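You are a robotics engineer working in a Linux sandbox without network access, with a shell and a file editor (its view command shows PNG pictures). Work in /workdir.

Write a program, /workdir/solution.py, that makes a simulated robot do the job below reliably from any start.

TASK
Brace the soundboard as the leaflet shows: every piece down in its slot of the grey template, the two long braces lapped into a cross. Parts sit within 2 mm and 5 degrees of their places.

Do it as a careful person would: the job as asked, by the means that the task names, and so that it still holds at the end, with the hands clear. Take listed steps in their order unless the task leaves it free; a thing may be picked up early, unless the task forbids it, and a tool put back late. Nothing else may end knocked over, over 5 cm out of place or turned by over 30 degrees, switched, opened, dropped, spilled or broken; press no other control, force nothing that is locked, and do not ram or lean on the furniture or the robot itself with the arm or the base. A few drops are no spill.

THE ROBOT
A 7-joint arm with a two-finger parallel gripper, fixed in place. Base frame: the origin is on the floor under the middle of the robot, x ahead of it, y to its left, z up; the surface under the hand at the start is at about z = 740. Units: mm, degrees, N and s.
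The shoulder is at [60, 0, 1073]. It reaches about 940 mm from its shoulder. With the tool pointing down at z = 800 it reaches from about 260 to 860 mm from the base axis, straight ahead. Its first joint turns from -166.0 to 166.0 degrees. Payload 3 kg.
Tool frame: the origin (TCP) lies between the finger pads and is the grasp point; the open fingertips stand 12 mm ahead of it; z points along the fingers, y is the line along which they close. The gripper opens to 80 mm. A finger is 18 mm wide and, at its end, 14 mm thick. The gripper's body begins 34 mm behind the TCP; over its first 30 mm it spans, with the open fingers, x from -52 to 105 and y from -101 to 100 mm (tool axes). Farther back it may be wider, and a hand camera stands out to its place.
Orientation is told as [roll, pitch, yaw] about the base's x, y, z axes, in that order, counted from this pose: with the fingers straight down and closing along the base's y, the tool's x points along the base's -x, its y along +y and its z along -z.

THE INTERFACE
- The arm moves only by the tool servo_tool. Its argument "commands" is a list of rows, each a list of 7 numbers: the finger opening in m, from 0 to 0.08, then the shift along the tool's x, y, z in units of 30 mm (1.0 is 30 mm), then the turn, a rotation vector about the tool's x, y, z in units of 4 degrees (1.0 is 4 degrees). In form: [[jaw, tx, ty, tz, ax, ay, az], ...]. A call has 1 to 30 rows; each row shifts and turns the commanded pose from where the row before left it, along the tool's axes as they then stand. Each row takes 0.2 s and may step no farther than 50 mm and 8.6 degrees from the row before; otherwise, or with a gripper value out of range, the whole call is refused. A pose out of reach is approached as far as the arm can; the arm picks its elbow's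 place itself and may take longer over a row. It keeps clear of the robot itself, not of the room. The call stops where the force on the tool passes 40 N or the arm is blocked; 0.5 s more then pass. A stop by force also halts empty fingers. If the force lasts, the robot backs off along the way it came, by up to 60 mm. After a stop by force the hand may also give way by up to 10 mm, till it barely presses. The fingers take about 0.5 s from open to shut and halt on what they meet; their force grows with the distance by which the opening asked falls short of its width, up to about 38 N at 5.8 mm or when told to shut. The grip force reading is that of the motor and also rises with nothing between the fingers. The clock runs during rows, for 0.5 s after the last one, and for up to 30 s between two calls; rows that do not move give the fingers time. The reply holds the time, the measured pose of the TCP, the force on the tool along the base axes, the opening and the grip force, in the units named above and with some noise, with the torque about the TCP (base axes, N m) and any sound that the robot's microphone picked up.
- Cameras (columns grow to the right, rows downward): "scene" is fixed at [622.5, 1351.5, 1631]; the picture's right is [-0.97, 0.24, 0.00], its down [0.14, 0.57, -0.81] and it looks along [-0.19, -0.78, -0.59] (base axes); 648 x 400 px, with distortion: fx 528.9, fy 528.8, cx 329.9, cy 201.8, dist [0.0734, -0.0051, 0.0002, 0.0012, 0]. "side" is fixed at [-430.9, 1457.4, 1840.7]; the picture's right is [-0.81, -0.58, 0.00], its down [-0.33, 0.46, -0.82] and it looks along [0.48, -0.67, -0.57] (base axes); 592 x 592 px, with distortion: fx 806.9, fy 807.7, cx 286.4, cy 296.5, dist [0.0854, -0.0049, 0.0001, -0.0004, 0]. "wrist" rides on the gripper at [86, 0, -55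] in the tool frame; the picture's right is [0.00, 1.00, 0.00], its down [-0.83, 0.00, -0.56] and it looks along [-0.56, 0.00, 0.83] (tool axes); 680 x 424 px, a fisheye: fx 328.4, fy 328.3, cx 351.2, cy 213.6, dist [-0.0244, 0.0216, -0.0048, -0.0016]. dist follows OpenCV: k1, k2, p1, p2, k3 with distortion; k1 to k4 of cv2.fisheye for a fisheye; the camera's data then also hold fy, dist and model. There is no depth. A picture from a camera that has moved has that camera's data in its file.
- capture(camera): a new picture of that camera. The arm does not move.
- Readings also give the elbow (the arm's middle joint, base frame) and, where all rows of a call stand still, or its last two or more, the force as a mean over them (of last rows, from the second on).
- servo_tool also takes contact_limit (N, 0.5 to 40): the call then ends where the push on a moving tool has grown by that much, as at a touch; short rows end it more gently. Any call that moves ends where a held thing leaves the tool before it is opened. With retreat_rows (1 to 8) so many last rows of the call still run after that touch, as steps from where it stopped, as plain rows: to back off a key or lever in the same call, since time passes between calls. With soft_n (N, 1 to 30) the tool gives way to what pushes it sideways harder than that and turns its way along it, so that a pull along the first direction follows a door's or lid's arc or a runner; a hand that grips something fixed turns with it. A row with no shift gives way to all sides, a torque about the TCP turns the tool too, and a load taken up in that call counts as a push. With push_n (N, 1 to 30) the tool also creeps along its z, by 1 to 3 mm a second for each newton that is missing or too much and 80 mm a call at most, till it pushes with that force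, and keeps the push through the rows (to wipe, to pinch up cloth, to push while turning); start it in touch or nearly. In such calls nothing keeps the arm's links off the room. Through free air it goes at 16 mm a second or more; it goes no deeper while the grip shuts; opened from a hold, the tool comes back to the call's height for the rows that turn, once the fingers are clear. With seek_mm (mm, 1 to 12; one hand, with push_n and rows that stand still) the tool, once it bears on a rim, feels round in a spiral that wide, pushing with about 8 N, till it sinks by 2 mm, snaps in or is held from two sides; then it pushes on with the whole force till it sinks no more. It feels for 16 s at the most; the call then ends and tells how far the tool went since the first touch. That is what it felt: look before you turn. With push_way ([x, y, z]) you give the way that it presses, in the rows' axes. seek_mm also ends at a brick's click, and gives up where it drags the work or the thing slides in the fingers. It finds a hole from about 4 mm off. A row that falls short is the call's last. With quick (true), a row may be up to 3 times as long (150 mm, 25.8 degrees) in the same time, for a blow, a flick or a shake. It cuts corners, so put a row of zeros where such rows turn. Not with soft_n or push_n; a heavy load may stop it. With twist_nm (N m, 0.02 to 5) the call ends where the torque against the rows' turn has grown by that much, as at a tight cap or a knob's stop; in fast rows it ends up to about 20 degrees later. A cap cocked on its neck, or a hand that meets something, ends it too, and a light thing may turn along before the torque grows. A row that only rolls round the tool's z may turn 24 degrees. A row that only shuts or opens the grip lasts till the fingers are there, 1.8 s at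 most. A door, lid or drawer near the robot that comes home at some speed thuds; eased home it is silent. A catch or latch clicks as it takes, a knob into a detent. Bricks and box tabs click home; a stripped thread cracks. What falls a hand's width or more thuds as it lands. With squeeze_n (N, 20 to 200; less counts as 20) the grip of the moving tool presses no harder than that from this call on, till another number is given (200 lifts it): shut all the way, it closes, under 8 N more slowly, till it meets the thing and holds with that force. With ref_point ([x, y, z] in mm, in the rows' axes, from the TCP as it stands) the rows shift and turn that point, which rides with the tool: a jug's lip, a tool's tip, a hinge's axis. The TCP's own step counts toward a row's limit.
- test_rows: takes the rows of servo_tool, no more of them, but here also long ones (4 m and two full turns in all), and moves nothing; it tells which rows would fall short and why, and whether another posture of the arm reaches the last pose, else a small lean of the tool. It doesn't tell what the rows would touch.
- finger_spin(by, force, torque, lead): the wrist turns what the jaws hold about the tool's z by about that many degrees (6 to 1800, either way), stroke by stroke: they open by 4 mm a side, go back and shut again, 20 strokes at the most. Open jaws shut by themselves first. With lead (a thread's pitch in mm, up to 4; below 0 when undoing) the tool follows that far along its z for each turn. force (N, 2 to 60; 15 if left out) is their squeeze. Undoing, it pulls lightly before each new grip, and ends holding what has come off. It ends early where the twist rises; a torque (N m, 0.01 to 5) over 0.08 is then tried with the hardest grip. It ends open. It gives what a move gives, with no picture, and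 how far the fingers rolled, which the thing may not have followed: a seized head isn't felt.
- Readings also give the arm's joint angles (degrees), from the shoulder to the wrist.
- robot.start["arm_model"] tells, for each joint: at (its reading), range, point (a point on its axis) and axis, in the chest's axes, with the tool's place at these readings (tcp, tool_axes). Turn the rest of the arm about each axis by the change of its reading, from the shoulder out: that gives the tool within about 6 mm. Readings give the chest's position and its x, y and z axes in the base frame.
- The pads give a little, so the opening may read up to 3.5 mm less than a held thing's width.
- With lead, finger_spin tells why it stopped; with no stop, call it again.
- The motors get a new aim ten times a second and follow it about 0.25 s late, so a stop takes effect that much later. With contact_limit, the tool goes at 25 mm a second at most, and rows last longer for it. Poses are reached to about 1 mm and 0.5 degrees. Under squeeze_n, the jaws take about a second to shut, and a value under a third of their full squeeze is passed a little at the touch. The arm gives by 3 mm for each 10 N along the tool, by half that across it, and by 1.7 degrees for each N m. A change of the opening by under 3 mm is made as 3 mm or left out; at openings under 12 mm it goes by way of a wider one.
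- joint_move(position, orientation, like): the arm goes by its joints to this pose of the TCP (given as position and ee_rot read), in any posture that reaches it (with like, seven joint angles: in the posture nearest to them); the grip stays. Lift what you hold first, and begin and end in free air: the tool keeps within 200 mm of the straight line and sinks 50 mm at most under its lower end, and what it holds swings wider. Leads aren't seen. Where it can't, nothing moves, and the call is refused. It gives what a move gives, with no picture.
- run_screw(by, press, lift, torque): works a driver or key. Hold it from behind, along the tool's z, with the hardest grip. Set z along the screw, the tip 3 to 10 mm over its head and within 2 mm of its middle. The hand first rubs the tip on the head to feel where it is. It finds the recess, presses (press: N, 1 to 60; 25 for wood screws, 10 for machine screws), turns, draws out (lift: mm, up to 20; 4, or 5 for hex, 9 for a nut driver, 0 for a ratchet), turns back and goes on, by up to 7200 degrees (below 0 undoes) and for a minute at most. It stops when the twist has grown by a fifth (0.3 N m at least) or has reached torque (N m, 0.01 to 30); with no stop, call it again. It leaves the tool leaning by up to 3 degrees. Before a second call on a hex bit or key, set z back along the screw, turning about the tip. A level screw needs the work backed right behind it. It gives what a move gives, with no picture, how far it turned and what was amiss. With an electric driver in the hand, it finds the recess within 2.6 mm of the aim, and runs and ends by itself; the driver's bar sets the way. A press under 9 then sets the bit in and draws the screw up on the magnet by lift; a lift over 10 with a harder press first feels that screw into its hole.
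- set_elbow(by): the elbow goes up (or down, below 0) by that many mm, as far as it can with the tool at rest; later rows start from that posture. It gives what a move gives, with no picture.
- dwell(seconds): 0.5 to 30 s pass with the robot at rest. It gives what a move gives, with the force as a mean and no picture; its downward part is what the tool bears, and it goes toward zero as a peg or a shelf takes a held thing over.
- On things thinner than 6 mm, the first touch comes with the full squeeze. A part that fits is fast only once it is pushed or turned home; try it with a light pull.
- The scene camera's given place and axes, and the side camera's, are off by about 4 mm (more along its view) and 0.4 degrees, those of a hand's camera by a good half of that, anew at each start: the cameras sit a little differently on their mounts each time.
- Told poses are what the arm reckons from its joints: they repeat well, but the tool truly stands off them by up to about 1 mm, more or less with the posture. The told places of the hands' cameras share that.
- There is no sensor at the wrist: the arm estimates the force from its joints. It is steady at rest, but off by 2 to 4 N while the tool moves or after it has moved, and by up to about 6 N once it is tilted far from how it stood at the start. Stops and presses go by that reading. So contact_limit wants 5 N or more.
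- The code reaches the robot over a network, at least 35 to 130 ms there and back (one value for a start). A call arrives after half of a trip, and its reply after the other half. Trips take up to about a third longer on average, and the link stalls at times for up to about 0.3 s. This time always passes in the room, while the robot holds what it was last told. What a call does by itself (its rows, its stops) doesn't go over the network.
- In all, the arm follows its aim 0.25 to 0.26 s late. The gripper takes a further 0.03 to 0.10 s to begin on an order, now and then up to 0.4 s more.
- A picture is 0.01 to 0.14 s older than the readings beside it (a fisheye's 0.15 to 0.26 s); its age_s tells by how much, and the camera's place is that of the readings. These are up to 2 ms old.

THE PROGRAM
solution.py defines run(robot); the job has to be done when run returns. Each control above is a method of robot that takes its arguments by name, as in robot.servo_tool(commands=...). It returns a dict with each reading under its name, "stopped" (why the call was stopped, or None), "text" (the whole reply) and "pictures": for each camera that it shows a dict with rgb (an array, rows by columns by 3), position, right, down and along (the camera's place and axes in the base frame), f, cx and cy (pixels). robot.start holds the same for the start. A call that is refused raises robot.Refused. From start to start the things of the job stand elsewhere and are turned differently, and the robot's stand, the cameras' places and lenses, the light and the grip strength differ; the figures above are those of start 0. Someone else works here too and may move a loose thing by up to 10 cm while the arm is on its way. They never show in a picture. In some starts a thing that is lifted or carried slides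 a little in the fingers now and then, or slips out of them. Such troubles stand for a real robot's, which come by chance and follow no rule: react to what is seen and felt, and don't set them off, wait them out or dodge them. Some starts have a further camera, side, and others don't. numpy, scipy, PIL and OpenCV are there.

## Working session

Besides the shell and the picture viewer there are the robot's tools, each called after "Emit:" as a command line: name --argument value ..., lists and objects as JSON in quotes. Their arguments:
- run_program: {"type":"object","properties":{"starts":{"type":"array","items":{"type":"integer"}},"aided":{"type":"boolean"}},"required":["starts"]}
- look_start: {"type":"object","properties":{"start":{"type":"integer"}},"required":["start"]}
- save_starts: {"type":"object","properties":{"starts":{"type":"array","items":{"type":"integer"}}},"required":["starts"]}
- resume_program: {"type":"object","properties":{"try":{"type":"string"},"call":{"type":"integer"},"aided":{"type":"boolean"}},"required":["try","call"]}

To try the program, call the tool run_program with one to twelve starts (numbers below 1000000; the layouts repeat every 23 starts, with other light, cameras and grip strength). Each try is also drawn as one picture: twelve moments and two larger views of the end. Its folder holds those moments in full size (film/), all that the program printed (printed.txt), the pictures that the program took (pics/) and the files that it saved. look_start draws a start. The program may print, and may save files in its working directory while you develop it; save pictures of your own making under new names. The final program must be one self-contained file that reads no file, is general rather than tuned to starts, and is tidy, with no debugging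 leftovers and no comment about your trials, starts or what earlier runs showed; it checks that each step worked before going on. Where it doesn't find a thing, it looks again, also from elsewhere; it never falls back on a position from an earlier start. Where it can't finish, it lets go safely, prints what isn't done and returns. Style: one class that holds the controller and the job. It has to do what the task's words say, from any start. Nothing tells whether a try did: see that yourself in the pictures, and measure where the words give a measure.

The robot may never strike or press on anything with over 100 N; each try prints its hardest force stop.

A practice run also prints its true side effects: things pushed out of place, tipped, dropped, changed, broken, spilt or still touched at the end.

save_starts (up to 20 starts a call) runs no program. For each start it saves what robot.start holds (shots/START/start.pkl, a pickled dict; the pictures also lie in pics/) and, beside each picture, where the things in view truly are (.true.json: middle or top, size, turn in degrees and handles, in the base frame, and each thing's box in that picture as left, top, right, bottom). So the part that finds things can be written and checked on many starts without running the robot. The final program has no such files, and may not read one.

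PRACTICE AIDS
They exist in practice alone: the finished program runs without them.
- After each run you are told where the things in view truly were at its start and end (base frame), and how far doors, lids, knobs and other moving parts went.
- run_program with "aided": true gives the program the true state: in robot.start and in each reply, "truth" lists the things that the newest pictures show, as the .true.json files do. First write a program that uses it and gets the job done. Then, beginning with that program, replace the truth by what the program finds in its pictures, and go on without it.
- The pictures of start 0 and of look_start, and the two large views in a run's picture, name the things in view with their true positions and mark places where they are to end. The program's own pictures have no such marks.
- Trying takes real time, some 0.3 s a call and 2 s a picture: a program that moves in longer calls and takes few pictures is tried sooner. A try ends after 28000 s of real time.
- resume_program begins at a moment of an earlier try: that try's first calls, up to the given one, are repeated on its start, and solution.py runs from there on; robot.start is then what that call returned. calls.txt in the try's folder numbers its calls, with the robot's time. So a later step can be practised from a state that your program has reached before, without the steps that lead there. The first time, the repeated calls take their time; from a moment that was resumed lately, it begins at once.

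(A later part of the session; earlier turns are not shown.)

```bash
cd /workdir; cat src/b_fit.py src/d_where.py
```

```text
def cross_section(view, image, points, along, outward, steps):
    """The image across each of a model's edge points, from inside out: the points' pixels, the way out, the values."""
    pixels = project(view, points)
    tangent = project(view, points + 0.2 * along) - pixels
    tangent /= norm(tangent, axis=1)[:, None] + 1e-9
    normal = tangent[:, ::-1] * [-1, 1]
    normal *= np.sign(((project(view, points + 0.2 * outward) - pixels) * normal).sum(1))[:, None]
    spots = pixels[:, None] + steps[:, None] * normal[:, None]
    return pixels, normal, sum(sample(image, spots + side * tangent[:, None]) for side in (-0.6, 0.6)) / 2


def strongest(response, reach):
    """For rows sampled each half pixel from -reach to reach: the offset and height of the best peak near the middle."""
    steps, rows = np.linspace(-reach, reach, response.shape[1])[1:-1], np.arange(len(response))
    before, middle, after = response[:, :-2], response[:, 1:-1], response[:, 2:]
    peaks = np.where((middle >= before) & (middle > after), middle, 0)
    best = (np.minimum(peaks, 1) * np.exp(-(steps / reach) ** 2 / 2)).argmax(1)
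    before, middle, after = before[rows, best], middle[rows, best], after[rows, best]
    return steps[best] + np.clip(0.25 * (before - after) / (before - 2 * middle + after - 1e-9), -0.5, 0.5), peaks[rows, best]


def beside(image, pixels, normal, offset, distances):
    return sample(image, pixels[:, None] + np.add.outer(offset, distances)[..., None] * normal[:, None]).T


def edges_at(view, pixels, normal, offset, good):
    visible = beside(view.clear, pixels, normal, 0 * offset, [-2, 2]).all(0)
    found = good & visible & beside(view.clear, pixels, normal, offset, [-2, 2]).all(0)
    return SimpleNamespace(view=view, visible=visible, found=found, offset=offset, normal=normal[found],
                           pixels=(pixels + offset[:, None] * normal)[found])


def find_edges(view, image, points, along, outward, reach):
    """Looks across a piece's edges for where the image drops from 1 to 0, then for the steepest change of colour there.

    Where the view allows seams and wood lies before wood, a step in brightness will do as well.
    """
    taps = np.arange(-2.5, 2.6, 0.5)
    layers = np.dstack([image, view.light, view.wood])
    pixels, normal, values = cross_section(view, layers, points, along, outward, np.arange(-reach - 3.5, reach + 3.6, 0.5))
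    windows = sliding_window_view(values, len(taps), axis=1)
    drops, steps, _ = np.moveaxis(windows @ (-taps * np.exp(-taps ** 2 / 2)), 2, 0)
    seams = 0.55 * np.tanh(abs(steps) / 0.3) * (windows[:, :, 2].min(2) > 0.4) * view.seams
    offset, drop = strongest(np.maximum(drops, seams), reach + 1)
    inside, outside = beside(view.light, pixels, normal, offset, [-1.5, 1.5])
    offset -= 0.6 * np.clip(inside - outside, -1.5, 1.5)        # blur lets the brighter side's colour reach farther
    colours = beside(view.rgb, pixels, normal, offset, np.arange(-3.5, 3.6, 0.5))
    slope = norm(colours[:, 4:] - colours[:, :-4], axis=0).T
    offset += strongest(slope / (slope.max(1, keepdims=True) + 1), 2.5)[0] * (slope.max(1) > slope[:, [0, -1]].max(1))
    return edges_at(view, pixels, normal, offset, drop > 0.4)


def misfit(view, points, edges):
    return ((project(view, points[edges.found]) - edges.pixels) * edges.normal).sum(1)


def settle(errors, guess, spread, tolerance):
    """One robust least-squares step for parameters that are expected within spread of zero."""
    base = errors(guess)
    if len(base) < 4:
        return guess
    slopes = np.array([(errors(guess + 0.01 * unit) - base) / 0.01 for unit in np.eye(len(guess))]).T
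    prior = 1 / np.square(spread)
    step = np.zeros(len(guess))
    for _ in range(6):
        weighted = slopes.T / (1 + ((base + slopes @ step) / tolerance) ** 2) ** 2
        step = -np.linalg.solve(weighted @ slopes + np.diag(prior), weighted @ base + prior * guess)
    return guess + step


def contour(piece, pose, view):
    """The piece's edge points that bound it in this view, with their directions and the way out."""
    sight = carry(inv(pose), view.pose[:3, 3]) - piece.points
    first, second = (sight * piece.first).sum(1), (sight * piece.second).sum(1)
    slant = norm(np.cross(sight, piece.along), axis=1) / norm(sight, axis=1)
    keep = (first * second < 0) & (slant > 0.35) & (carry(pose, piece.points)[:, 2] > view.floor)
    axes = pose[:3, :3].T
    return piece.points[keep], piece.along[keep] @ axes, (piece.first + piece.second)[keep] @ axes


def trace(piece, pose, views, reach):
    for view in views:
        points, along, outward = contour(piece, pose, view)
        if len(points):
            yield points, find_edges(view, getattr(view, piece.tone), carry(pose, points), along, outward, reach)


def fit_piece(piece, pose, views, spread, reaches=(10, 6, 3, 2)):
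    """Moves a piece's pose onto its outlines in the views; spread is the play along and about its level axes."""
    frame = shift(*carry(pose, [0, 0, piece.height / 2])) @ turn(z=heading(pose))
    local = inv(frame) @ pose
    change = np.zeros(6)
    for reach in reaches:
        traced = list(trace(piece, frame @ nudge(change) @ local, views, reach))

        def errors(six):
            moved = frame @ nudge(six) @ local
            return np.concatenate([[]] + [misfit(edges.view, carry(moved, points), edges) for points, edges in traced])

        change = settle(errors, change, spread, 0.5 * reach)
    return frame @ nudge(change) @ local


def agreement(piece, pose, views):
    """How much of the piece's outline the views bear out, from 0 to 1. Its ends and its notch count extra."""
    places, hits, total = [[]], [[]], 0
    for points, edges in trace(piece, pose, views, 3):
        total += len(points)
        places.append(points[edges.visible, 0])
        hits.append((edges.found * np.exp(-(edges.offset / 1.5) ** 2))[edges.visible])
    x, hits = np.concatenate(places), np.concatenate(hits)
    if len(hits) < 8:
        return 0.0
    parts = [x < 0.5 - piece.length / 2, x > piece.length / 2 - 0.5, abs(x - 35) < 3.5]
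    score = 0.55 * hits.mean() + sum(0.15 * hits[part if part.any() else slice(None)].mean() for part in parts)
    return score * min(1.0, 0.3 + 2 * len(hits) / total)


def filling(piece, pose, views):
    """How much of the piece's inside has its tone in the views, from 0 to 1."""
    inside = carry(pose, piece.points * [0.92, 0.6, 0.85] + [0, 0, 1])
    hits = [[0.5]]
    for view in views:
        pixels = project(view, inside)[None]
        toned = (sample(getattr(view, piece.tone), pixels) > 0.33) & (sample(view.painted, pixels) == 0)
        hits.append(toned[(sample(view.clear, pixels) > 0) & (inside[:, 2] > view.floor)])
    return np.concatenate(hits).mean()


def slot_edges(slots):
    """Points along the rims of these slots, their directions and the way out of the slot."""
    rims = [carry(shift(x, y, -SLOT_DEPTH) @ turn(z=yaw), slot_rim(piece)) for piece, x, y, yaw in (STEPS[i] for i in slots)]
    points, along = (np.vstack(part) for part in zip(*[subdivide(rim, 1.5) for rim in rims]))
    keep = np.hypot(points[:, 0], points[:, 1]) > 8
    return points[keep], along[keep], np.cross(along[keep], [0, 0, 1])


def trace_slots(view, board, slots, reach):
    """Finds the slots' rims as the passage from the floor, over the dark wall where that shows, to the template."""
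    points, along, outward = slot_edges(slots)
    world, axes = carry(board, points), board[:3, :3].T
    taps = np.arange(-3, 3.1, 0.5)
    pixels, normal, values = cross_section(view, view.rgb, world, along @ axes, outward @ axes,
                                           np.arange(-reach - 3, reach + 3.1, 0.5))
    wall = np.maximum(((pixels - project(view, world - [0, 0, SLOT_DEPTH])) * normal).sum(1), 0)
    floor = ndtr(-(taps + wall[:, None]) / 1.05)
    top = ndtr(taps / 1.05) + 0.3 * (ndtr(-taps / 1.05) - floor)
    basis = np.linalg.qr(np.dstack([top, floor + 1e-6]))[0]
    windows = sliding_window_view(values.astype(float), len(taps), axis=1)
    left = (windows ** 2).sum((2, 3)) - ((windows @ basis[:, None]) ** 2).sum((2, 3))
    contrast = windows.var(3).sum(2) * len(taps)
    grey_outside = beside(view.wood, pixels, normal, np.zeros(len(points)), np.arange(-reach, reach + 0.1, 0.5) + 3).T < 0.35
    offset, match = strongest((1 - (left + 100) / (contrast + 1)) * grey_outside, reach)
    return points, edges_at(view, pixels, normal, offset, match > 0.8)


def hull_of(points):
    return flat(hull(points[:, :2]), points[:, 2].max())


def shows(view, point):
    u, v = project(view, point)
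    return 0 < u < view.clear.shape[1] and 0 < v < view.clear.shape[0]


def outlines(piece, pose, view):
    return [hull(project(view, carry(pose, chunk))) for chunk in chunks(piece)]


def masked(view, shapes, margin=2):
    """A copy of the view in which these polygons of pixels are left out."""
    hidden = np.zeros_like(view.clear)
    for shape in shapes:
        paint(hidden, shape, 1)
    hidden = cv2.dilate(hidden, np.ones((2 * margin + 1,) * 2, np.uint8))
    return SimpleNamespace(**{**vars(view), 'clear': view.clear & (1 - hidden)})


def seen_from_above(views, name, grid):
    """One layer for each view: its map of that name on a grid of points, NaN where it shows nothing."""
    layers = []
    for view in views:
        pixels = project(view, grid)
        known = (sample(view.clear, pixels) > 0) & (norm(grid - view.pose[:3, 3], axis=2) < 620)
        layers.append(np.where(known, sample(getattr(view, name), pixels), np.nan))
    return np.array(layers)


def axis_of(points):
    middle = points.mean(0)
    way = np.linalg.svd(points - middle, full_matrices=False)[2][0]
    along = (points - middle) @ way
    return middle + way * (along.max() + along.min()) / 2, way, np.ptp(along) + 2


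def fullest_band(points):
    """Which of the points lie along the straight strip of a brace's width that holds most of them."""
    angles = np.radians(np.arange(0, 180, 1.5))
    offsets = np.c_[np.cos(angles), np.sin(angles)] @ points.T
    offsets -= offsets.min(1, keepdims=True)
    counts = [np.convolve(np.bincount(np.round(row).astype(int)), np.ones(9)) for row in offsets]
    best = np.argmax([row.max() for row in counts])
    return abs(offsets[best] + 4 - counts[best].argmax()) < 7


def streaks(evidence, grid):
    """The blobs of a map, alone and joined across unknown cells, each as its middle, its direction and its length."""
    solid = (evidence > 0.55).astype(np.uint8)
    solid = cv2.morphologyEx(solid, cv2.MORPH_OPEN, np.ones((2, 2), np.uint8), anchor=(0, 0)) & solid
    bridges = cv2.dilate(solid, np.ones((13, 13), np.uint8)) & np.isnan(evidence)
    blobs = {}
    for cells in (solid, solid | bridges):
        _, labels, boxes, _ = cv2.connectedComponentsWithStats(cells)
        for label, (x, y, width, height, _) in list(enumerate(boxes))[1:]:
            box = np.s_[y:y + height, x:x + width]
            points = grid[box][(labels[box] == label) & (solid[box] > 0), :2]
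            if 20 < len(points) < 4000:
                blobs[points.tobytes()] = points
    for points in blobs.values():
        yield axis_of(points)
        band = fullest_band(points)
        if band.mean() < 0.9:           # pieces that touch make one blob
            yield axis_of(points[band])


def fit_slots(view, board, slots, spread, reaches):
    """The board's pose as this one view has it, turned about the first of the slots, and the share of rim found."""
    pivot = board @ shift(*STEPS[slots[0]][1:3])
    local, change = inv(pivot) @ board, np.zeros(6)
    for reach in reaches:
        points, edges = trace_slots(view, pivot @ nudge(change) @ local, slots, reach)

        def errors(six):
            return misfit(view, carry(pivot @ nudge(six) @ local, points), edges)

        change = settle(errors, change, spread, 0.4 * reach)
    return pivot @ nudge(change) @ local, (abs(errors(change)) < 1).sum() / (edges.visible.sum() + 5)
    # ------------------------------------------------------------ what stands where

    def slot(self, index):
        _, x, y, yaw = STEPS[index]
        return self.board @ shift(x, y, -SLOT_DEPTH) @ turn(z=yaw)

    def empty_slots(self):
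        return [index for index in range(len(STEPS)) if index not in self.seated]

    def slot_at(self, thing):
        """The empty slot of its own kind in which a piece lies, wholly or in part."""
        for index in self.empty_slots():
            local = inv(self.slot(index)) @ thing.pose
            if STEPS[index][0] is thing.piece and (abs(local[:2, 3]) < (20, 3)).all() and abs(local[1, 1]) > 0.997:
                return index
        return None

    def things(self, without=None):
        return [thing for thing in self.loose + self.clutter + list(self.seated.values()) if thing is not without]

    def overboard(self, pose):
        return cv2.pointPolygonTest(self.bench, tuple(pose[:2, 3]), True) < 15

    def is_bare(self, points):
        return sample(self.bare.cells, (points[None, :, :2] - self.bare.low) / self.bare.step).all()

    def terrain(self, things, margin=0):
        """A function that gives the height of whatever stands at given points."""
        cell = 1.5
        heights = np.full((1500, 1500), self.table, np.float32)
        solids = [(hull_of(carry(thing.pose, chunk)), margin) for thing in things for chunk in chunks(thing.piece)]
        solids += [(stray, margin) for stray in self.strays if margin > 8]
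        solids.append((flat([carry(turn(z=angle), (115, 0, 0)) + SHOULDER for angle in range(0, 360, 20)], 900), 0))
        if self.board is not None:
            parts = [flat(BASE, BASE_TOP), template_outline(5)] + [flat(clamp, CLAMP_TOP) for clamp in clamp_outlines()]
            solids += [(carry(self.board, part), margin) for part in parts]
        if self.leaflet is not None:
            for rise in np.arange(0, 1, 0.04):
                level = flat([(-210, 139 * rise), (210, 139 * rise), (210, 193), (-210, 193)], 265 * (rise + 0.04))
                solids.append((carry(self.leaflet, level), min(5 * margin, 14)))
        for shape, grow in sorted(solids, key=lambda solid: solid[0][0, 2]):
            pixels = shape[:, :2] / cell + 750
            paint(heights, pixels, shape[0, 2])
            if grow:
                cv2.polylines(heights, [np.round(pixels * 8).astype(np.int32)], True, shape[0, 2], int(2 * grow / cell), shift=3)
        return lambda points: heights[tuple(np.clip(np.round(points[..., k] / cell + 750).astype(int), 0, 1499) for k in (1, 0))]

    def rims(self, view):
        """The polygons in a view that show the bare wood round the base, the template and the sound hole."""
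        def band(first, second):
            a, b = (project(view, carry(self.board, ring)) for ring in (first, second))
            return [hull([a[i - 1], a[i], b[i - 1], b[i]]) for i in range(len(a))]

        border = subdivide(flat(BASE), 12)[0]
        return (band(border + [0, 0, BASE_TOP], border + [0, 0, MAT_TOP]) + band(sound_hole(), sound_hole() + [0, 0, BASE_TOP])
                + band(template_outline(-3), template_outline(9) + [0, 0, BASE_TOP]))

    def known_shapes(self, view, things, slots):
        """The polygons in a view that show these things and slots, the clamps and the leaflet."""
        def seen(pose, polygon):
            return project(view, carry(pose, subdivide(polygon, 8)[0]))

        shapes = [hull(project(view, carry(self.board, np.vstack([flat(c), flat(c, CLAMP_TOP)])))) for c in clamp_outlines()]
        shapes += [seen(self.slot(index), slot_rim(STEPS[index][0])) for index in slots]
        shapes += [shape for thing in things for shape in outlines(thing.piece, thing.pose, view)]
        if self.leaflet is not None:
            shapes += [seen(self.leaflet, LEAFLET[face]) for face in ([0, 1, 4, 3], [0, 1, 2], [3, 4, 5])]
        return shapes

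    def find_leaflet(self, views):
        """The leaflet's foot is a block of its width that no view shows as mat, with mat before and beside it."""
        step, half, self.leaflet = 5, 52, None
        grid = ground(self.board[:2, 3] - 750, self.board[:2, 3] + 750, self.table, step)
        mat = np.nan_to_num(np.fmax.reduce(seen_from_above(views, 'mat', grid)))
        mat[self.terrain([])(grid) > self.table + 1] = 0.5
        matches = []
        for yaw in range(0, 360, 2):
            pattern = np.zeros((2 * half + 1,) * 2, np.float32)
            for (width, front, back), weight in [((235, -25, 90), 1), ((235, 0, 90), 3), ((210, 0, 90), 0), ((210, 0, 40), -1)]:
                block = [(-width, front, 0), (width, front, 0), (width, back, 0), (-width, back, 0)]
                paint(pattern, carry(turn(z=yaw), block)[:, :2] / step + half, weight)
            score = cv2.filter2D(mat - 0.5, -1, pattern, borderType=cv2.BORDER_CONSTANT) / abs(pattern).sum()
            score *= grid @ turn(z=yaw)[:3, 1] > 400
            cell = np.unravel_index(score.argmax(), score.shape)
            matches.append((score[cell], shift(*grid[cell]) @ turn(z=yaw)))
        score, pose = max(matches, key=lambda match: match[0])
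        note('   leaflet', score, pose[:2, 3], heading(pose))  #DEV
        if score < 0.24:
            raise RuntimeError('the leaflet was not found')
        self.leaflet = pose

    def find_bench(self, views):
        """Notes where the mat lies bare and how far it reaches."""
        step, low = 3.0, self.board[:2, 3] - 750
        grid = ground(low, low + 1500, self.table, step)
        bare = cv2.medianBlur((np.nan_to_num(np.fmax.reduce(seen_from_above(views, 'mat', grid))) > 0.5).astype(np.uint8), 3)
        _, labels, boxes, _ = cv2.connectedComponentsWithStats(cv2.erode(bare, np.ones((3, 3), np.uint8)))
        wide = np.isin(labels, 1 + np.flatnonzero(boxes[1:, 4] > 0.1 * boxes[1:, 4].max()))
        self.bench = hull(np.vstack([grid[wide][:, :2], carry(self.board, flat(BASE))[:, :2]]))
        self.bare = SimpleNamespace(cells=bare, grid=grid, low=low, step=step)

    def find_strays(self):
        """Notes the things on the mat that are no pieces."""
        grid = self.bare.grid
        self.bare.cells |= self.terrain(self.loose, 7)(grid) > self.terrain([], 7)(grid)
        _, labels, boxes, _ = cv2.connectedComponentsWithStats(1 - self.bare.cells)
        self.strays = [hull_of(grid[labels == label] + [0, 0, 22]) for label in np.flatnonzero((boxes[:, 4] > 30) & (boxes[:, 4] < 2500))]

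    def floors(self, thing=None):
        """What a piece may lie on: the mat and the board with its seated pieces, or the loose things too."""
        return self.terrain(self.seated.values()), self.terrain(self.things(thing))

    def lay(self, piece, rest, middle, way, floor):
        """The pose that a piece takes when it is laid there."""
        x = np.arange(-piece.length / 2, piece.length / 2, 2)
        heights = floor(middle + np.outer(x, way))
        slopes = np.linspace(-0.4, 0.4, 81)
        levels = (heights - np.outer(slopes, x)).max(1)
        best = (levels + abs(slopes)).argmin()
        yaw = np.degrees(np.arctan2(way[1], way[0]))
        return shift(*middle, levels[best]) @ turn(z=yaw) @ turn(y=-np.degrees(np.arctan(slopes[best]))) @ rest

    def identify(self, streak, wanted, views, floors, evidence=None):
        """The piece and pose that suit a blob best, with how well the views bear them out."""
        middle, way, length = streak
        views = sorted((view for view in views if shows(view, np.r_[middle, self.table])),
                       key=lambda view: norm(view.pose[:2, 3] - middle))[:4]
        best = SimpleNamespace(score=0.0)
        close = views and norm(views[0].pose[:3, 3] - np.r_[middle, self.table]) < 200
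        reaches = (18, 12, 7, 4, 2) if close else (7, 4, 2)
        for piece in wanted:
            spare = (piece.length - length) / 2
            for slide in [0] * bool(-12 < spare < 7) + [-spare, spare] * bool(abs(spare) >= 7 and spare > -0.1 * piece.length):
                centre = middle + slide * way
                if evidence and (evidence(centre + np.outer(np.linspace(-0.47, 0.47, 20) * piece.length, way)) < 0.3).mean() > 0.2:
                    continue
                raised = [shift(z=PLATE_REST.height) @ rest for rest in rests(piece) if piece is PLATE]
                lies = [self.lay(piece, rest, centre, way, floor) for floor in floors for rest in rests(piece)]
                lies += [self.lay(piece, rest, centre, way, floors[0]) for rest in raised]
                around = carry(lies[0], subdivide(rectangle(piece.length + 6, piece.width + 6), 3)[0])
                uneven = bool(close and np.ptp(floors[1](around)) > 2)
                for laid, tilted in {(laid.tobytes(), tilted): (laid, tilted) for laid in lies for tilted in {False, uneven}}.values():
                    level = abs(laid[2, 0]) < 0.005 and not tilted
                    spread = [9, 9, 0.3, 0.03, 0.03, 6] if level else [9, 9, 5, 10, 10, 6] if tilted else [9, 9, 3, 5, 3, 6]
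                    pose = fit_piece(piece, laid, views, spread, reaches)
                    score = agreement(piece, pose, views) * min(filling(piece, pose, views) + 0.1, 1)
                    score -= 0.08 * (pose[2, 2] < 0.7) + 0.06 * tilted
                    if not close:
                        score -= 0.1 * sum(norm(place[:2] - pose[:2, 3]) < 12 for place in self.refuted)
                    if score > best.score:
                        best = SimpleNamespace(piece=piece, pose=pose, score=score, level=laid[2, 3] if level else None, views=[])
        return best

    def fit_in_slot(self, index, view):
        """The pose that suits a piece in its slot best: down in it, or with either end or both riding high."""
        piece, best = STEPS[index][0], SimpleNamespace(score=0.0)
        lifts = [(0, 0, 0), (0, 5, 5)] + [(x, 0, 5) for x in (1, 5, 10)] + [(1, 0, 13), (1, 20, 0)] * (piece is HIGH_CROSS)
        for (x, a, b), side in itertools.product(lifts, (1, -1)):
            start = self.slot(index) @ shift(side * x, 0, (a + b) / 2) @ turn(y=side * np.degrees((a - b) / piece.length))
            pose = fit_piece(piece, start, [view], [1.5, 0.5, 1, 0.2, 60 / piece.length, 0.3], (5, 3, 2))
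            score = agreement(piece, pose, [view]) * min(filling(piece, pose, [view]) + 0.1, 1) - 0.04 * (a + b > 0)
            if score > best.score:
                best = SimpleNamespace(piece=piece, pose=pose, score=score, level=None, views=[])
        return best

    def look_alikes(self, piece):
        """The piece and, if it is one of two loose cross braces, the other: only a close look tells those apart."""
        waiting = [STEPS[index][0] for index in self.empty_slots()]
        return [piece] + [other for other in waiting if other is not piece and other.length == piece.length]

    def is_missing(self, piece):
        return any(other is piece for other in self.missing())

    def missing(self):
        wanted = [step[0] for step in STEPS]
        for thing in self.loose + list(self.seated.values()):
            wanted.pop([piece is thing.piece for piece in wanted].index(True))
        return wanted

    def overlaps(self, thing):
        """Whether most of a piece would lie where one that is known already does."""
        spine = carry(thing.pose, np.outer(np.linspace(-0.5, 0.5, 15) * thing.piece.length, [1, 0, 0]) + [0, 0, thing.piece.height / 2])
        return (self.terrain(self.loose, 2)(spine) > np.maximum(self.terrain([], 2)(spine), spine[:, 2] - 2)).mean() > 0.4

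    def find_pieces(self, views, middle, reach):
        """Adds to the loose things those missing pieces that the views show within reach of a place."""
        step, low = 2.0, np.asarray(middle[:2]) - reach
        grid = ground(low, low + 2 * reach, 0, step)
        relief = self.terrain([])(grid)
        on_mat = np.zeros(grid.shape[:2], np.uint8)
        paint(on_mat, (self.bench - low) / step, 1)
        on_mat[norm((grid - SHOULDER)[..., :2], axis=2) > 910] = 0
        for tone, heights in itertools.product(('dark', 'pale'), (relief + 3, relief + 13, self.board[2, 3] + 7, relief + 22, relief + 3)):
            grid[..., 2] = heights
            wanted = list({piece.name: piece for piece in self.missing() if piece.tone == tone}.values())
            if not wanted:
                continue
            open_views = [self.open_view(view) for view in views]
            carved = np.fmin.reduce(seen_from_above(open_views, tone, grid)) + 0.25 * (tone == 'dark')
            floors = self.floors()
            found = [self.identify(streak, wanted, open_views, floors, lambda xy: sample(carved, (xy[None] - low) / step))
                     for streak in streaks(np.where(on_mat, carved, 0), grid)]
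            for thing in sorted(found, key=lambda thing: -thing.score):
                if thing.score > 0.53 and not self.is_missing(thing.piece):
                    thing.piece = self.look_alikes(thing.piece)[-1]
                if thing.score > 0.53 and self.is_missing(thing.piece) and not self.overlaps(thing):
                    self.loose.append(thing)
                    if thing.piece is PLATE and abs(thing.pose[2, 3] - self.table - PLATE_REST.height) < 2 and not self.clutter:
                        self.clutter.append(SimpleNamespace(piece=PLATE_REST, pose=at_height(thing.pose, self.table)))
```

```bash
cd /workdir; cat src/c_job.py src/z_dev.py; cat dev/exp11.py
```

```text
# ---------------------------------------------------------------- the job

class Job:
    """The controller and the job. A step that goes wrong raises RuntimeError; it is then tried afresh."""

    def __init__(self, robot):
        self.robot = robot
        self.jaw = 80.0
        self.table = 740.0
        self.mount = np.eye(4)          # how the hand camera truly sits, against how it is told to
        self.board = self.leaflet = self.colours = self.bare = self.bench = None
        self.loose, self.clutter, self.strays, self.seated = [], [], [], {}
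        self.drops, self.refuted = [], []       # where pieces fell, and where one was wrongly thought to lie
        self.held = self.grip = None    # the thing in the fingers and its pose in the tool's frame
        self.restless, self.dice = False, np.random.default_rng(0)
        self.read(robot.start)
        self.resync()

    # ------------------------------------------------------------ moving

    def read(self, reply):
        self.at = shift(*reply['position']) @ DOWN
        self.at[:3, :3] = Rotation.from_euler('xyz', reply['ee_rot'], degrees=True).as_matrix() @ DOWN[:3, :3]
        self.width, self.twist, self.wrist = reply['grip_width'], reply['joint angles'][2], -reply['joint angles'][6]

    def resync(self):
        self.aim, self.doubt = self.at.copy(), np.eye(6) * 1e3

    def learn(self):
        """Rows add up on a commanded pose that is never told; readings in free air refine our copy of it.

        Tells whether the reading was near enough to that pose to be trusted.
        """
        effect = np.eye(6)
        effect[:3, 3:] = np.radians(np.cross(np.eye(3), self.aim[:3, 3])).T
        error = np.r_[self.at[:3, 3] - self.aim[:3, 3], rotvec(self.at @ inv(self.aim))]
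        doubt = effect @ self.doubt @ effect.T + np.diag(np.square([0.05] * 3 + [0.03] * 3))
        weight = inv(doubt + np.diag(np.square([0.35] * 3 + [0.2] * 3)))
        if error @ weight @ error > 80 or norm(error[:3]) > 10:
            note('   short', error, polar(self.at), stretch(self.aim))  #DEV
            return False
        self.aim = nudge(inv(effect) @ doubt @ weight @ error) @ self.aim
        self.doubt = inv(effect) @ (doubt - doubt @ weight @ doubt) @ inv(effect).T
        return True

    def send(self, poses, **options):
        """Runs the tool through these poses. Tells why it was stopped, if it was."""
        for first in range(0, len(poses), 30):
            part = poses[first:first + 30]
            steps = [inv(a) @ b for a, b in zip([self.aim] + part, part)]
            rows = [[self.jaw / 1000, *(s[:3, 3] / 30).tolist(), *(rotvec(s) / 4).tolist()] for s in steps]
            try:
                reply = self.robot.servo_tool(commands=rows, **options)
            except self.robot.Refused as refusal:
                raise RuntimeError(f'a move was refused ({refusal})') from refusal
            self.read(reply)
            if reply['stopped']:
                self.resync()
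                if self.held and self.width < 3:
                    raise RuntimeError(f'the {self.held.piece.name} slipped out of the fingers')
                return reply['stopped']
            self.aim = part[-1]
        return None

    def move(self, poses, **options):
        """A move through free air that ends at rest."""
        stopped = self.send(poses + poses[-1:] * 2, **options)
        if stopped:
            raise RuntimeError(stopped)
        if not self.learn():
            self.send([shift(z=z) @ self.aim for z in (2, 4, 2, 0, 0, 0)])      # the arm catches up only while it moves
            if not self.learn():
                self.resync()
                raise RuntimeError('the arm fell short of a pose')

    def trim(self, goal, point, slack):
        """The arm makes small moves only roughly: aims anew until a point of the tool is within slack of its goal."""
        for count in range(16):
            error = carry(inv(goal) @ self.at, point) - point
            if (abs(error) < np.multiply(slack, 1 + count / 12)).all():
                break
            wander = 0.7 * np.multiply(slack, np.sin(count * np.array([2.1, 1.3, 2.9])))
            self.send([self.aim @ shift(*(wander - 0.8 * error))] * 3)
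        note('   trim', count, error, rotvec(inv(goal) @ self.at))  #DEV

    def set_jaw(self, opening):
        self.jaw = float(np.clip(opening, 0, 80))
        self.send([self.aim] * 3)

    def raise_elbow(self):
        """The elbow drifts sideways and down as the wrist turns: brings it back up."""
        if abs(self.twist) > 30:
            with suppress(self.robot.Refused):
                self.read(self.robot.set_elbow(by=400))
                self.resync()

    def unwind(self):
        """Takes the hand high up and there brings an upper arm that has twisted round back to its plain posture."""
        start = polar(self.aim, self.wrist)
        up, out = start.copy(), np.array([start[0], 560, self.table + 400, 0, 0, 0])
        up[1:3] = min(start[1], 560), out[2]
        self.send(arc([start, up, out], 24))
        with suppress(self.robot.Refused):
            self.read(self.robot.joint_move(position=unpolar(*out)[:3, 3].tolist(), orientation=[0, 0, out[0]],
                                            like=[out[0], 5, 0, 115, 0, 70, 0]))
        self.resync()

    def body(self):
        points = hand_points(max(self.jaw, self.width))
        return np.vstack([points, carry(self.grip, self.held.piece.points)]) if self.held else points

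    def travel(self, goal):
        """Goes up as far as needed, round the shoulder, nearer to it where the leaflet is in the way, and down."""
        self.raise_elbow()
        floor, body = self.terrain(self.things(), 9), self.body()
        start, end = polar(self.aim, self.wrist), polar(goal)
        routes, step = [], 24 if self.held else 44
        for limit in sorted({min(r, max(start[1], end[1])) for r in (900, 780, 700, 640, 580, 520, 440, 360)}):
            stations = np.array([start, start, end, end])
            stations[1:3, 1] = np.minimum(stations[1:3, 1], limit)
            poses = [self.aim] + arc(stations, 22)
            cruise = max(pose[2, 3] - clearance(pose, body, floor) for pose in poses) + (13 if self.held else 18)
            stations[:, 2] = np.maximum(stations[:, 2], cruise)
            overboard = self.held is not None and any(self.overboard(pose @ self.grip) for pose in poses)
            poses = arc([start, *stations, end], step) + [goal]
            beyond = max(map(stretch, poses)) > max(712, stretch(self.aim) + 1, stretch(goal) + 1)
            routes.append((cruise + 0.012 * step * len(poses) + 150 * overboard + 200 * beyond, poses))
        self.move(min(routes, key=lambda route: route[0])[1])

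    def effort(self, pose):
        return abs(polar(pose)[3] - self.wrist) + 10 * strain(pose)

    def vantage(self, point, yaws, height, past=0):
        """A clear pose within reach that looks at a point, with the hand turned to one of these headings."""
        floor, body = self.terrain(self.things(), 4), hand_points(80)
        bearing = polar(shift(*point) @ DOWN)[0]
        for lean, extra in sorted(itertools.product((0, 10, 20, 30, 40, -15), (0, 25, 50, 90)), key=lambda o: abs(o[0]) + o[1] / 3):
            poses = [shift(*point) @ turn(z=bearing) @ turn(y=-lean) @ turn(z=yaw - bearing)
                     @ shift(past, 0, height + extra) @ DOWN for yaw in yaws]
            poses = [pose for pose in poses if in_reach(pose) and clearance(pose, body, floor) > 10]
            if poses:
                return min(poses, key=self.effort)
        return None

    # ------------------------------------------------------------ looking

    def look(self, pose=None):
        if pose is not None:
            self.travel(pose)
        view = as_view(self.robot.capture(camera='wrist')['pictures']['wrist'])
        view.tool, view.width = self.at, self.width
        return self.develop(view)

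    def develop(self, view):
        """Works out what in a picture is wood, pale or dark, and what the fingers hide."""
        view.pose = view.told @ self.mount
        rows, columns = np.indices(view.light.shape)
        gap = view.width / 2 - 0.3
        (_, top), (left, _), (right, _) = project(view, carry(view.tool, [(10, 0, 13), (-9, -gap, 12), (-9, gap, 12)]))
        between = (columns > left) & (columns < right)
        in_lens = np.hypot(columns - view.lens['cx'], rows - view.lens['cy']) < 325
        view.clear = (((rows < top - 8) | between) & in_lens).astype(np.uint8)
        if self.colours is not None:
            mat, grey, spruce, oak = self.colours
            colour = np.dstack([view.red, view.blue, view.light])
            woody = np.array([grey[1] - mat[1], mat[0] - grey[0], 0])
            glare = np.clip((view.rgb[..., :2].max(2) - 205) / 55, 0, 1)
            wood = (colour - grey) @ woody / ((spruce - grey) @ woody)
            view.wood = (wood + glare * (1 - np.minimum(wood, 0))).astype(np.float32)
            view.mat = (norm((colour - mat)[..., :2], axis=2) / norm((grey - mat)[:2]) < 0.5).astype(np.float32)
            view.dark = np.clip((colour - grey) @ [4.5, 2.7, 0], -0.4, 1.5).astype(np.float32)
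            view.painted = (view.red - grey[0] > 0.78).astype(np.uint8)
            oaken = cv2.GaussianBlur((colour - spruce) @ [1, 0, 0.04] / ((oak - spruce) @ [1, 0, 0.04]), (0, 0), 1.0)
            on_oak = np.zeros_like(view.wood)
            for polygon, value in [(flat(BASE, BASE_TOP), 1), (flat(BASE, MAT_TOP), 1), (template_outline(5), 0), (sound_hole(), 1)]:
                paint(on_oak, project(view, carry(self.board, subdivide(polygon, 10)[0])), value)
            view.pale = (view.wood * (1 - on_oak * np.clip(oaken, 0, 1))).astype(np.float32)
        return view

    def learn_colours(self, view):
        plate = carry(shift(*STEPS[0][1:3], -SLOT_DEPTH) @ turn(z=STEPS[0][3]), ground((-35, -6), (35, 7), 0, 2))
        patches = [subdivide(flat(BASE, MAT_TOP) * [1.1, 1.13, 1], 3)[0], subdivide(template_outline(-10), 3)[0],
                   plate.reshape(-1, 3), subdivide(flat(BASE, BASE_TOP) * [0.97, 0.96, 1], 3)[0]]
        colour = np.dstack([view.red, view.blue, view.light])
        self.colours = []
        for patch in patches:
            pixels = project(view, carry(self.board, patch))[None]
            self.colours.append(np.median(sample(colour, pixels)[sample(view.clear, pixels) > 0], axis=0))

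    def fit_board(self, views, spread, reaches):
        """Fits the template, and with it the camera's mount, to the slots in these views. Gives the share of rim found."""
        board, mount, change = self.board, self.mount, np.zeros(10)
        for reach in reaches:
            traced = [trace_slots(view, self.board, self.empty_slots(), reach) for view in views]

            def errors(x):
                self.board, self.mount = board @ shift(*x[:3]) @ turn(z=x[3]), mount @ nudge(x[4:])
                for view in views:
                    view.pose = view.told @ self.mount
                return np.concatenate([misfit(edges.view, carry(self.board, points), edges) for points, edges in traced])

            change = settle(errors, change, spread, 0.4 * reach)
            left = errors(change)
        return (abs(left) < 1).sum() / (sum(edges.visible.sum() for _, edges in traced) + 5)

    def find_board(self):
        """Spots the board in the pictures at hand, or else looks round for it, and then looks at it from above."""
        pictures = self.robot.start['pictures']
        views = [as_view(pictures[name]) for name in ('scene', 'side') if name in pictures] + [self.look()]
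        z = self.table - MAT_TOP
        for bearing in (0, 50, 100, -50, -100, 0):
            likeness, board = max((spot_board(view, (-600, -1000), (1000, 1000), z, 8, range(0, 360, 8)) for view in views),
                                  key=lambda match: match[0])
            if likeness > 0.4:
                towards, radius = polar(board @ DOWN)[:2]
                view, middle = self.look(unpolar(towards, radius - 45, z + 250)), board[:2, 3]
                yaws = [heading(board) + half + d for half in (0, 180) for d in range(-8, 9, 2)]
                likeness, self.board = spot_board(view, middle - 330, middle + 330, z, 2.5, yaws)
                if likeness > 0.55:
                    self.learn_colours(view)
                    if self.fit_board([self.develop(view)], [9, 9, 9, 3] + [1e-3] * 6, (5, 4, 3, 2)) > 0.4:
                        return view
                self.board = self.colours = None
            views = [self.look(unpolar(bearing, 380, self.table + 320))]
        raise RuntimeError('the template was not found')

    def survey(self, offset=0.0):
        middle = polar(self.board @ DOWN)[0] + offset
        stations = [(b, 316) for b in (-54, -18, 18, 54)] + [(b, 600) for b in (56, 28, 0, -28, -56)]
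        return [self.look(unpolar(middle + bearing, radius, self.table + 320)) for bearing, radius in stations]

    def feel_template(self):
        """Touches a bare spot of the template with the shut fingers and gives its height."""
        self.jaw = 0.0
        over = self.vantage(carry(self.board, (-32, 0, 0)), [heading(self.board) + 90, heading(self.board) - 90], 40)
        self.travel(over)
        self.move(line(over, shift(z=-14) @ over, 8))
        touched = self.send(line(self.aim, shift(z=-50) @ over, 0.8), contact_limit=6)
        self.send([shift(z=-1.5) @ self.aim] * 3)
        height = self.at[2, 3] - 12
        note('   probe', height, REC.log[-1][2]['force'])  #DEV
        self.move(line(self.aim, over, 8))
        self.jaw = 80.0
        if not touched:
            raise RuntimeError('the template was not felt where it was seen')
        return height

    def get_bearings(self):
        """Finds the board, the leaflet and the pieces, and measures on the way how the camera sits."""
        self.board = self.colours = None
        self.loose, self.clutter = [], []
        views = [self.find_board()]
        views += self.survey()
        self.table = self.board[2, 3] + MAT_TOP
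        self.find_leaflet(views)
        spots = [(-40, 0, 0), (-70, 0, 90), (-10, 0, 180), (10, 10, 270)]
        poses = [self.board @ shift(x, y, 75) @ turn(z=yaw) @ DOWN for x, y, yaw in spots]
        poses = [pose for pose in poses if in_reach(pose) and strain(pose) < 10]
        close = [self.look(pose) for pose in sorted(poses, key=lambda pose: polar(pose)[3])]
        spread = [9, 9, 1e-3, 3, 4, 4, 4, 0.5, 0.5, 0.5]        # views from above cannot tell the height: that is felt
        self.fit_board(views[:1] + close, spread, (12, 10, 8, 6, 4))
        if self.fit_board(views + close, spread, (4, 3, 2, 2)) < 0.4:
            raise RuntimeError('the slots were not made out')
        self.fit_board(close, [1e-3, 1e-3, 3] + [1e-3] * 7, (3, 2, 2))
        rise = shift(z=self.feel_template() - self.board[2, 3])
        self.board, self.mount = rise @ self.board, inv(close[0].told) @ rise @ close[0].pose
        self.table = self.board[2, 3] + MAT_TOP
        views = [self.develop(view) for view in views]
        self.find_leaflet(views)
        self.find_bench(views)
        self.find_pieces(views, self.board[:3, 3], 720)
        self.find_strays()



import pickle, time, traceback
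class Recorder:
    def __init__(s, robot):
        s.robot, s.start, s.Refused, s.log = robot, robot.start, robot.Refused, []
    def __getattr__(s, name):
        def call(**kw):
            r = getattr(s.robot, name)(**kw)
            q = {k: v for k, v in r.items() if k != 'text'}
            if q.get('pictures'):
                q['pictures'] = {n: dict(p, rgb=None) for n, p in q['pictures'].items()}
            s.log.append((name, kw, q))
            if r['stopped']: note('   stop:', r['stopped'][:90], 'z=%.1f w=%.1f' % (r['position'][2], r['grip_width']), r['force'])
            return r
        return call
NOTES, SNAPS = [], []
def note(*a): NOTES.append('%d ' % len(REC.log) + ' '.join(str(np.round(x, 2)) if isinstance(x, (float, np.ndarray, np.floating)) else str(x) for x in a))
def brief(x):
    if isinstance(x, np.ndarray) and x.shape == (4, 4): return '(%.1f %.1f %.1f %.1f)' % (*x[:3, 3], heading(x))
    if hasattr(x, 'piece'): return x.piece.name + brief(x.pose) + ('%.2f' % x.score if hasattr(x, 'score') else '')
    if isinstance(x, (int, bool, float, np.bool_)) or x is None: return str(x)
    return '.'
def traced(name):
    f = getattr(Job, name)
    def g(self, *a):
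        SNAPS.append((len(REC.log), name, pickle.dumps(([x for x in a if not hasattr(x, 'rgb') and not callable(x)] if name != 'find_pieces' else list(a[1:]), {k: v for k, v in vars(self).items() if k != 'robot' and (k != 'bare' or len(SNAPS) < 7)}))))
        try: r = f(self, *a)
        except RuntimeError as e:
            if name in ('attempt', 'get_bearings', 'recover'): note(name, 'TROUBLE', e)
            raise
        if name not in ('attempt',): note(name, *[brief(x) for x in a], '->', brief(r))
        if name == 'find_pieces': note('   missing', [p.name for p in self.missing()])
        return r
    setattr(Job, name, g)
for _n in 'attempt get_bearings recover find_pieces feel_template inspect any_grasp drag_clear stand_up pick lay_down aim_at_slot insert check'.split(): traced(_n)
def restore(j, run, n, name=None):
    import glob
    KINDS = {k.name: k for k in (PLATE, LOW_CROSS, HIGH_CROSS, LONG_TONE, SHORT_TONE, FINGER, GRAFT, THICK, TAIL, PLATE_REST)}
    snaps = pickle.load(open(glob.glob(f'/workdir/runs/{run}*/log.pkl')[0], 'rb'))[2]
    k, nm, b = [x for x in snaps if x[0] <= n and name in (None, x[1])][-1]; a, st = pickle.loads(b); st.pop("bare", 0) if callable(st.get("bare")) else 0; vars(j).update(st); j.bare = pickle.loads(snaps[6][2])[1]['bare']
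    for t in j.things() + ([j.held] if j.held else []) + [x for x in a if hasattr(x, 'piece')]: t.piece = KINDS[t.piece.name]
    return a
def run(robot):
    global REC
    np.set_printoptions(suppress=True, linewidth=200, precision=2)
    REC = Recorder(robot); j = Job(REC); t = time.process_time()
    try: DEV(j) if 'DEV' in globals() else j.run()
    except Exception: print(traceback.format_exc()[-900:])
    print('calls', len(REC.log), 'cpu %.0f' % (time.process_time() - t), 'seated', len(j.seated))
    pickle.dump((dict(robot.start, pictures=None), REC.log, SNAPS), open('log.pkl', 'wb')); open('trace.txt', 'w').write('\n'.join(NOTES) + '\n')
def DEV(j):
    rng=np.random.default_rng(int(abs(j.at[0,3]*100+j.at[1,3]*10))+SEED); armed=[False]; move=Job.move; travel=Job.travel
    def dropping(self,poses,**o):
        if not (self.held and armed[0] and len(poses)>12 and self.aim[2,3]<900 and not o): return move(self,poses,**o)
        armed[0]=False; k=int(rng.integers(4,len(poses))); a=max(0,k-20)
        if a: self.send(poses[:a])
        part=(poses+poses[-1:]*3)[a:k+3]; steps=[inv(p)@q for p,q in zip([self.aim]+part,part)]
        rows=[[(0 if i<len(part)-3 else self.width+14)/1000,*(s[:3,3]/30).tolist(),*(rotvec(s)/4).tolist()] for i,s in enumerate(steps)]
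        self.read(self.robot.servo_tool(commands=rows)); self.resync(); self.set_jaw(0)
        raise RuntimeError(f'the {self.held.piece.name} slipped (test)')
    Job.move=dropping
    j.persist(j.get_bearings, lambda: j.bench is not None, 3, None)
    for i in range(14):
        armed[0]=True; n=len(REC.log)
        try: j.persist(lambda: j.attempt(i), lambda: i in j.seated, 10, 'no')
        except RuntimeError as e:
            print('FAILED',i,n,e); note('FAILED',i); armed[0]=False
            if i<2: return
            j.recover()
            if j.held: j.lay_down(j.parking_place(i))
SEED=0
```

```bash
cd /workdir; cat dev/lib.py dev/t42.py dev/t43.py; ls runs
```

```text
import sys,pickle,time,glob,json
exec(''.join(open(f).read() for f in sorted(glob.glob('/workdir/src/[a-y]_*.py'))))
np.set_printoptions(suppress=True, linewidth=200, precision=2)
class Dummy:
    def __init__(s,start): s.start=start
def load(run):
    start,log=pickle.load(open(glob.glob(f'/workdir/runs/{run}/log.pkl')[0],'rb')); j=Job(Dummy(start)); views=[]; truths=[]
    for n,(name,kw,r) in enumerate(log):
        if 'position' in r and 'ee_rot' in r: j.read(r)
        if name=='capture':
            p=dict(r['pictures']['wrist']); p['rgb']=cv2.imdecode(p['rgb'],1); v=as_view(p); v.tool,v.width,v.n,v.truth=j.at,j.width,n+1,r.get('truth'); views.append(j.develop(v))
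    return j,views,log
def dots(im,px,col,k=1):
    for p in px:
        x,y=int(round((p[0]+.5)*k-.5)),int(round((p[1]+.5)*k-.5))
        if 0<=x<im.shape[1] and 0<=y<im.shape[0]: im[y,x]=col
def sheet(ims,n,name='a'):
    ims=list(ims)
    while len(ims)%n: ims.append(0*ims[0])
    cv2.imwrite(f'/workdir/view/{name}.png',np.vstack([np.hstack(ims[i:i+n]) for i in range(0,len(ims),n)])[...,::-1])
def grey(m,lo=-.3,hi=1.3): return np.dstack([np.clip((m-lo)/(hi-lo)*255,0,255).astype(np.uint8)]*3)
RUNS={'009_start2':(452.9,261.7,-45),'009_start0':(405,214,-90),'009_start14':(523,261.7,-45),'009_start8':(505,15.3,-90),'009_start5':(593.5,261.7,-45),'009_start19':(487.7,297,-45)}
def calibrated(run):
    import os
    j,V,log=load(run); f=f'/workdir/dev/cal_{run}.pkl'
    if os.path.exists(f): j.board,j.mount=pickle.load(open(f,'rb'))
    else:
        b=RUNS[run]; j.board=shift(b[0],b[1],760)@turn(z=b[2]); j.learn_colours(V[1]); V=[j.develop(v) for v in V]
        j.fit_board(V[1:2],[9,9,9,3]+[1e-3]*6,(5,4,3,2)); U=V[1:2]+V[11:]
        q=j.fit_board(U,[9,9,9,3,3,3,3,.5,.5,.5],(12,10,8,6,4)); U=V[1:]; q=j.fit_board(U,[9,9,9,3,3,3,3,.5,.5,.5],(4,3,3,2,2)); dz=760-j.board[2,3]
        j.board=shift(z=dz)@j.board; j.mount=inv(U[0].told)@shift(z=dz)@U[0].told@j.mount
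        print(run,q,dz,j.board[:3,3],heading(j.board),j.mount[:3,3],rotvec(j.mount))
        pickle.dump((j.board,j.mount),open(f,'wb'))
    j.develop(V[1]); j.learn_colours(V[1]); V=[j.develop(v) for v in V]
    T={(t['name'],tuple(t['centre'])):t for v in V for t in (v.truth or [])}
    return j,V,[T[k] for k in sorted(T)]
NAMES={'dark bridge plate':'bridge plate','flat neck graft':'neck graft'}
def compare(j,T):
    for th in j.loose:
        c=carry(th.pose,[0,0,th.piece.height/2]); t=min(T,key=lambda t:norm(np.array(t['centre'])-c))
        yaw=t['yaw']-(90 if 'plate' in t['name'] else 0); m=360/len(th.piece.twins)
        print('   %-28s %.2f %s d=%s dyaw=%.1f up=%.2f'%(th.piece.name,th.score,'' if NAMES.get(t['name'],t['name'])==th.piece.name else 'WRONG '+t['name'],c-t['centre'],(heading(th.pose)-yaw+m/2)%m-m/2,th.pose[2,2]))
    print('   missing',[p.name for p in j.missing()])
def note(*a): print(*[np.round(x,2) if isinstance(x,(float,np.ndarray,np.floating)) else x for x in a])
def brief(x): return x.piece.name+str(x.pose[:3,3])+' %.1f %.2f'%(heading(x.pose),x.score)
KINDS={k.name:k for k in (PLATE,LOW_CROSS,HIGH_CROSS,LONG_TONE,SHORT_TONE,FINGER,GRAFT,THICK,TAIL,PLATE_REST)}
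class Run:
    def __init__(s,name):
        s.dir=glob.glob(f'/workdir/runs/{name}*')[0]; s.start,s.log,s.snaps=pickle.load(open(s.dir+'/log.pkl','rb'))
    def job(s,n,name=None):
        """state at the last traced entry at or before call n"""
        k,nm,b=[x for x in s.snaps if x[0]<=n and name in (None,x[1])][-1]; a,st=pickle.loads(b); j=Job(Dummy(s.start)); vars(j).update(st)
        if 'bare' not in st: j.bare=pickle.loads(s.snaps[min(6,len(s.snaps)-1)][2])[1]['bare']
        for t in j.things()+([j.held] if j.held else [])+[x for x in a if hasattr(x,'piece')]: t.piece=KINDS[t.piece.name]
        return j,a
    def view(s,j,n):
        r=s.log[n-1][2]; p=dict(r['pictures']['wrist']); p['rgb']=cv2.imread(sorted(glob.glob(s.dir+'/pics/*_wrist.png'),key=lambda f:int(f.split('/')[-1].split('_')[0]))[s.shots().index(n)-len(s.shots())])[...,::-1].copy()
        j.read(([s.start]+[x[2] for x in s.log[:n] if 'ee_rot' in x[2]])[-1]); v=as_view(p); v.tool,v.width,v.truth=j.at,j.width,r.get('truth'); return j.develop(v)
    def shots(s,a=0,b=1e9): return [i+1 for i,x in enumerate(s.log) if x[0]=='capture' and a<=i+1<=b]
def overlay(v,items,k=2,box=None,dim=True):
    im=v.lens['rgb'].copy()
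    if dim: im[v.clear==0]=im[v.clear==0]*.6
    im=cv2.resize(im,None,fx=k,fy=k,interpolation=cv2.INTER_CUBIC)
    for pts,col in items: dots(im,project(v,pts),col,k)
    return im if box is None else im[box[1]*k:box[3]*k,box[0]*k:box[2]*k]
def layout(i):
    b,T,L=pickle.load(open('/workdir/dev/layouts2.pkl','rb'))[i]; j=Job(Dummy({'position':[400,0,1000],'ee_rot':[0,0,0],'grip_width':80,'joint angles':[0]*7})); j.board=b; j.leaflet=L if i!=12 else b@shift(0,250,-20)
    for t in T:
        nm=NAMES.get(t['name'],t['name'])
        if nm in KINDS: j.loose.append(SimpleNamespace(piece=KINDS[nm],pose=shift(*t['centre'][:2],t['foot_top_z'][0])@turn(z=t['yaw']-90*('plate' in nm))))
    j.clutter=[SimpleNamespace(piece=PLATE_REST,pose=at_height(t.pose,740)) for t in j.loose if t.piece is PLATE]
    return j
def replay(R,name,lo=0,hi=1e9):
    """calls each traced entry of a method again on its logged pictures; moves do nothing"""
    for k,nm,b in R.snaps:
        if nm!=name or not lo<=k<=hi: continue
        j,a=R.job(k,name); shots=iter(R.shots(k+1))
        j.look=lambda pose=None,j=j,shots=shots: R.view(j,next(shots)); j.search=lambda p: None
        if name=='inspect': a=[min(j.loose,key=lambda t:norm(t.pose-a[0].pose))]
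        print(k,end=' ')
        try: yield j,a,getattr(j,name)(*a)
        except RuntimeError as e: print(e)
"""replay an inspect and draw its best fit with found edges"""
exec(open('/workdir/dev/lib.py').read())
ims=[]
for arg in sys.argv[1:]:
    name,n=arg.split(':'); n=int(n); R=Run(name); j,a=R.job(n-1,'inspect'); thing=min(j.loose,key=lambda t:norm(t.pose-a[0].pose)); piece=thing.piece
    v=j.open_view(R.view(j,n),thing); way=thing.pose[:2,0]/norm(thing.pose[:2,0])
    f=j.identify((j.middle(thing)[:2],way,piece.length),j.look_alikes(piece),[v],j.floors(thing))
    t=min(v.truth,key=lambda t:norm(t['centre']-j.middle(f))) if v.truth else None
    print(arg,brief(f),'agree %.2f fill %.2f'%(agreement(f.piece,f.pose,[v]),filling(f.piece,f.pose,[v])),j.middle(f),f.pose[2,:3],t and (t['centre'],t['yaw'],t['tilt'],t['foot_top_z']))
    px=project(v,carry(f.pose,f.piece.corners)); c=((px.min(0)+px.max(0))/2).astype(int); k=1 if np.ptp(px[:,0])>300 else 2 if np.ptp(px[:,0])>150 else 4; w,h=340//k,106//k+(0 if k>1 else 0)
    w,h=340//k,140//k; c=np.clip(c,(w,h),(680-w,424-h)); box=(c[0]-w,c[1]-h,c[0]+w,c[1]+h)
    for base in (overlay(v,[],k),cv2.resize(grey(getattr(v,piece.tone)),None,fx=k,fy=k)):
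        for pts,e in trace(f.piece,f.pose,[v],3):
            P=project(v,carry(f.pose,pts))
            for p,vis,fo,off in zip(P,e.visible,e.found,e.offset):
                cv2.circle(base,tuple(np.round((p+.5)*k-.5).astype(int)),1,(0,0,255) if not vis else (0,255,0) if fo and abs(off)<1.5 else (255,0,0),-1)
        ims.append(base[box[1]*k:box[3]*k,box[0]*k:box[2]*k])
sheet(ims,2)
"""regression of close looks against truth"""
import os; os.environ['OMP_NUM_THREADS']=os.environ['OPENBLAS_NUM_THREADS']='1'
exec(open('/workdir/dev/lib.py').read())
from multiprocessing import Pool
cv2.setNumThreads(1)
def note(*a): pass
def one(name):
    R=Run(name); out=[]; seen=set()
    for k,nm,b in R.snaps:
        if nm!='inspect': continue
        j,a=R.job(k,'inspect')
        if not j.loose: continue
        thing=min(j.loose,key=lambda t:norm(t.pose-a[0].pose)); S=R.shots(k+1,k+4)
        if not S or j.slot_at(thing) is not None or (thing.piece.name,*np.round(thing.pose[:2,3]/4)) in seen: continue
        seen.add((thing.piece.name,*np.round(thing.pose[:2,3]/4)))
        piece=thing.piece; v=j.open_view(R.view(j,S[0]),thing); way=thing.pose[:2,0]/norm(thing.pose[:2,0])
        f=j.identify((j.middle(thing)[:2],way,piece.length),j.look_alikes(piece),[v],j.floors(thing))
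        T=[t for t in v.truth or [] if KINDS.get(NAMES.get(t['name'],t['name'])) is not None and KINDS[NAMES.get(t['name'],t['name'])].length==piece.length]
        there=[t for t in T if norm(t['centre']-j.middle(thing))<12]
        if not f.score: out.append((name[-3:],S[0],piece.name[:6],0,bool(there),False,0,0)); continue
        t=min(T,key=lambda t:norm(t['centre']-j.middle(f))) if T else None
        d=norm(t['centre']-j.middle(f)) if t else 99; dt=abs(t['tilt']-np.degrees(np.arccos(np.clip(f.pose[2,2],-1,1)))) if t else 99
        out.append((name[-3:],S[0],piece.name[:6],round(float(f.score),2),bool(there),bool(d<2.6 and dt<12 and KINDS[NAMES.get(t['name'],t['name'])] is f.piece),round(float(d),1),round(float(dt))))
    return out
runs=[d.split('/')[-1] for p in sys.argv[1:] for d in sorted(glob.glob('/workdir/runs/'+p+'*'))]
O=sum(Pool(os.cpu_count()).map(one,runs,1),[])
good=np.array([o[3] for o in O if o[5]]); print('right',len(good),np.percentile(good,[0,2,10,50]))
print('right but low',[o[:4] for o in O if o[5] and o[3]<.62])
print('there but misfit',[o[:4]+o[6:] for o in O if o[4] and not o[5]])
print('not there',[o[:4] for o in O if not o[4] and not o[5] and o[3]>.35])
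003_start4
004_start4
005_start4
006_start4
007_start4
008_start4
009_start0
009_start14
009_start19
009_start2
009_start5
009_start8
010_start8
011_start8
012_start8
013_start0
014_start0
015_start0
016_start0
017_start0
018_start0
019_start0
020_start0
021_start0
021_start8
022_start8
023_start0
023_start14
024_start49
024_start51
024_start53
024_start61
024_start65
025_start72
025_start76
025_start77
025_start82
025_start84
026_start15
026_start3
026_start9
027_start15
027_start3
028_start101
028_start102
028_start103
028_start93
028_start94
028_start96
028_start98
029_start101
030_start104
030_start108
030_start109
030_start110
031_start104
032_start104
033_start104
034_start108
035_start108
036_start108
037_start108
038_start108
```

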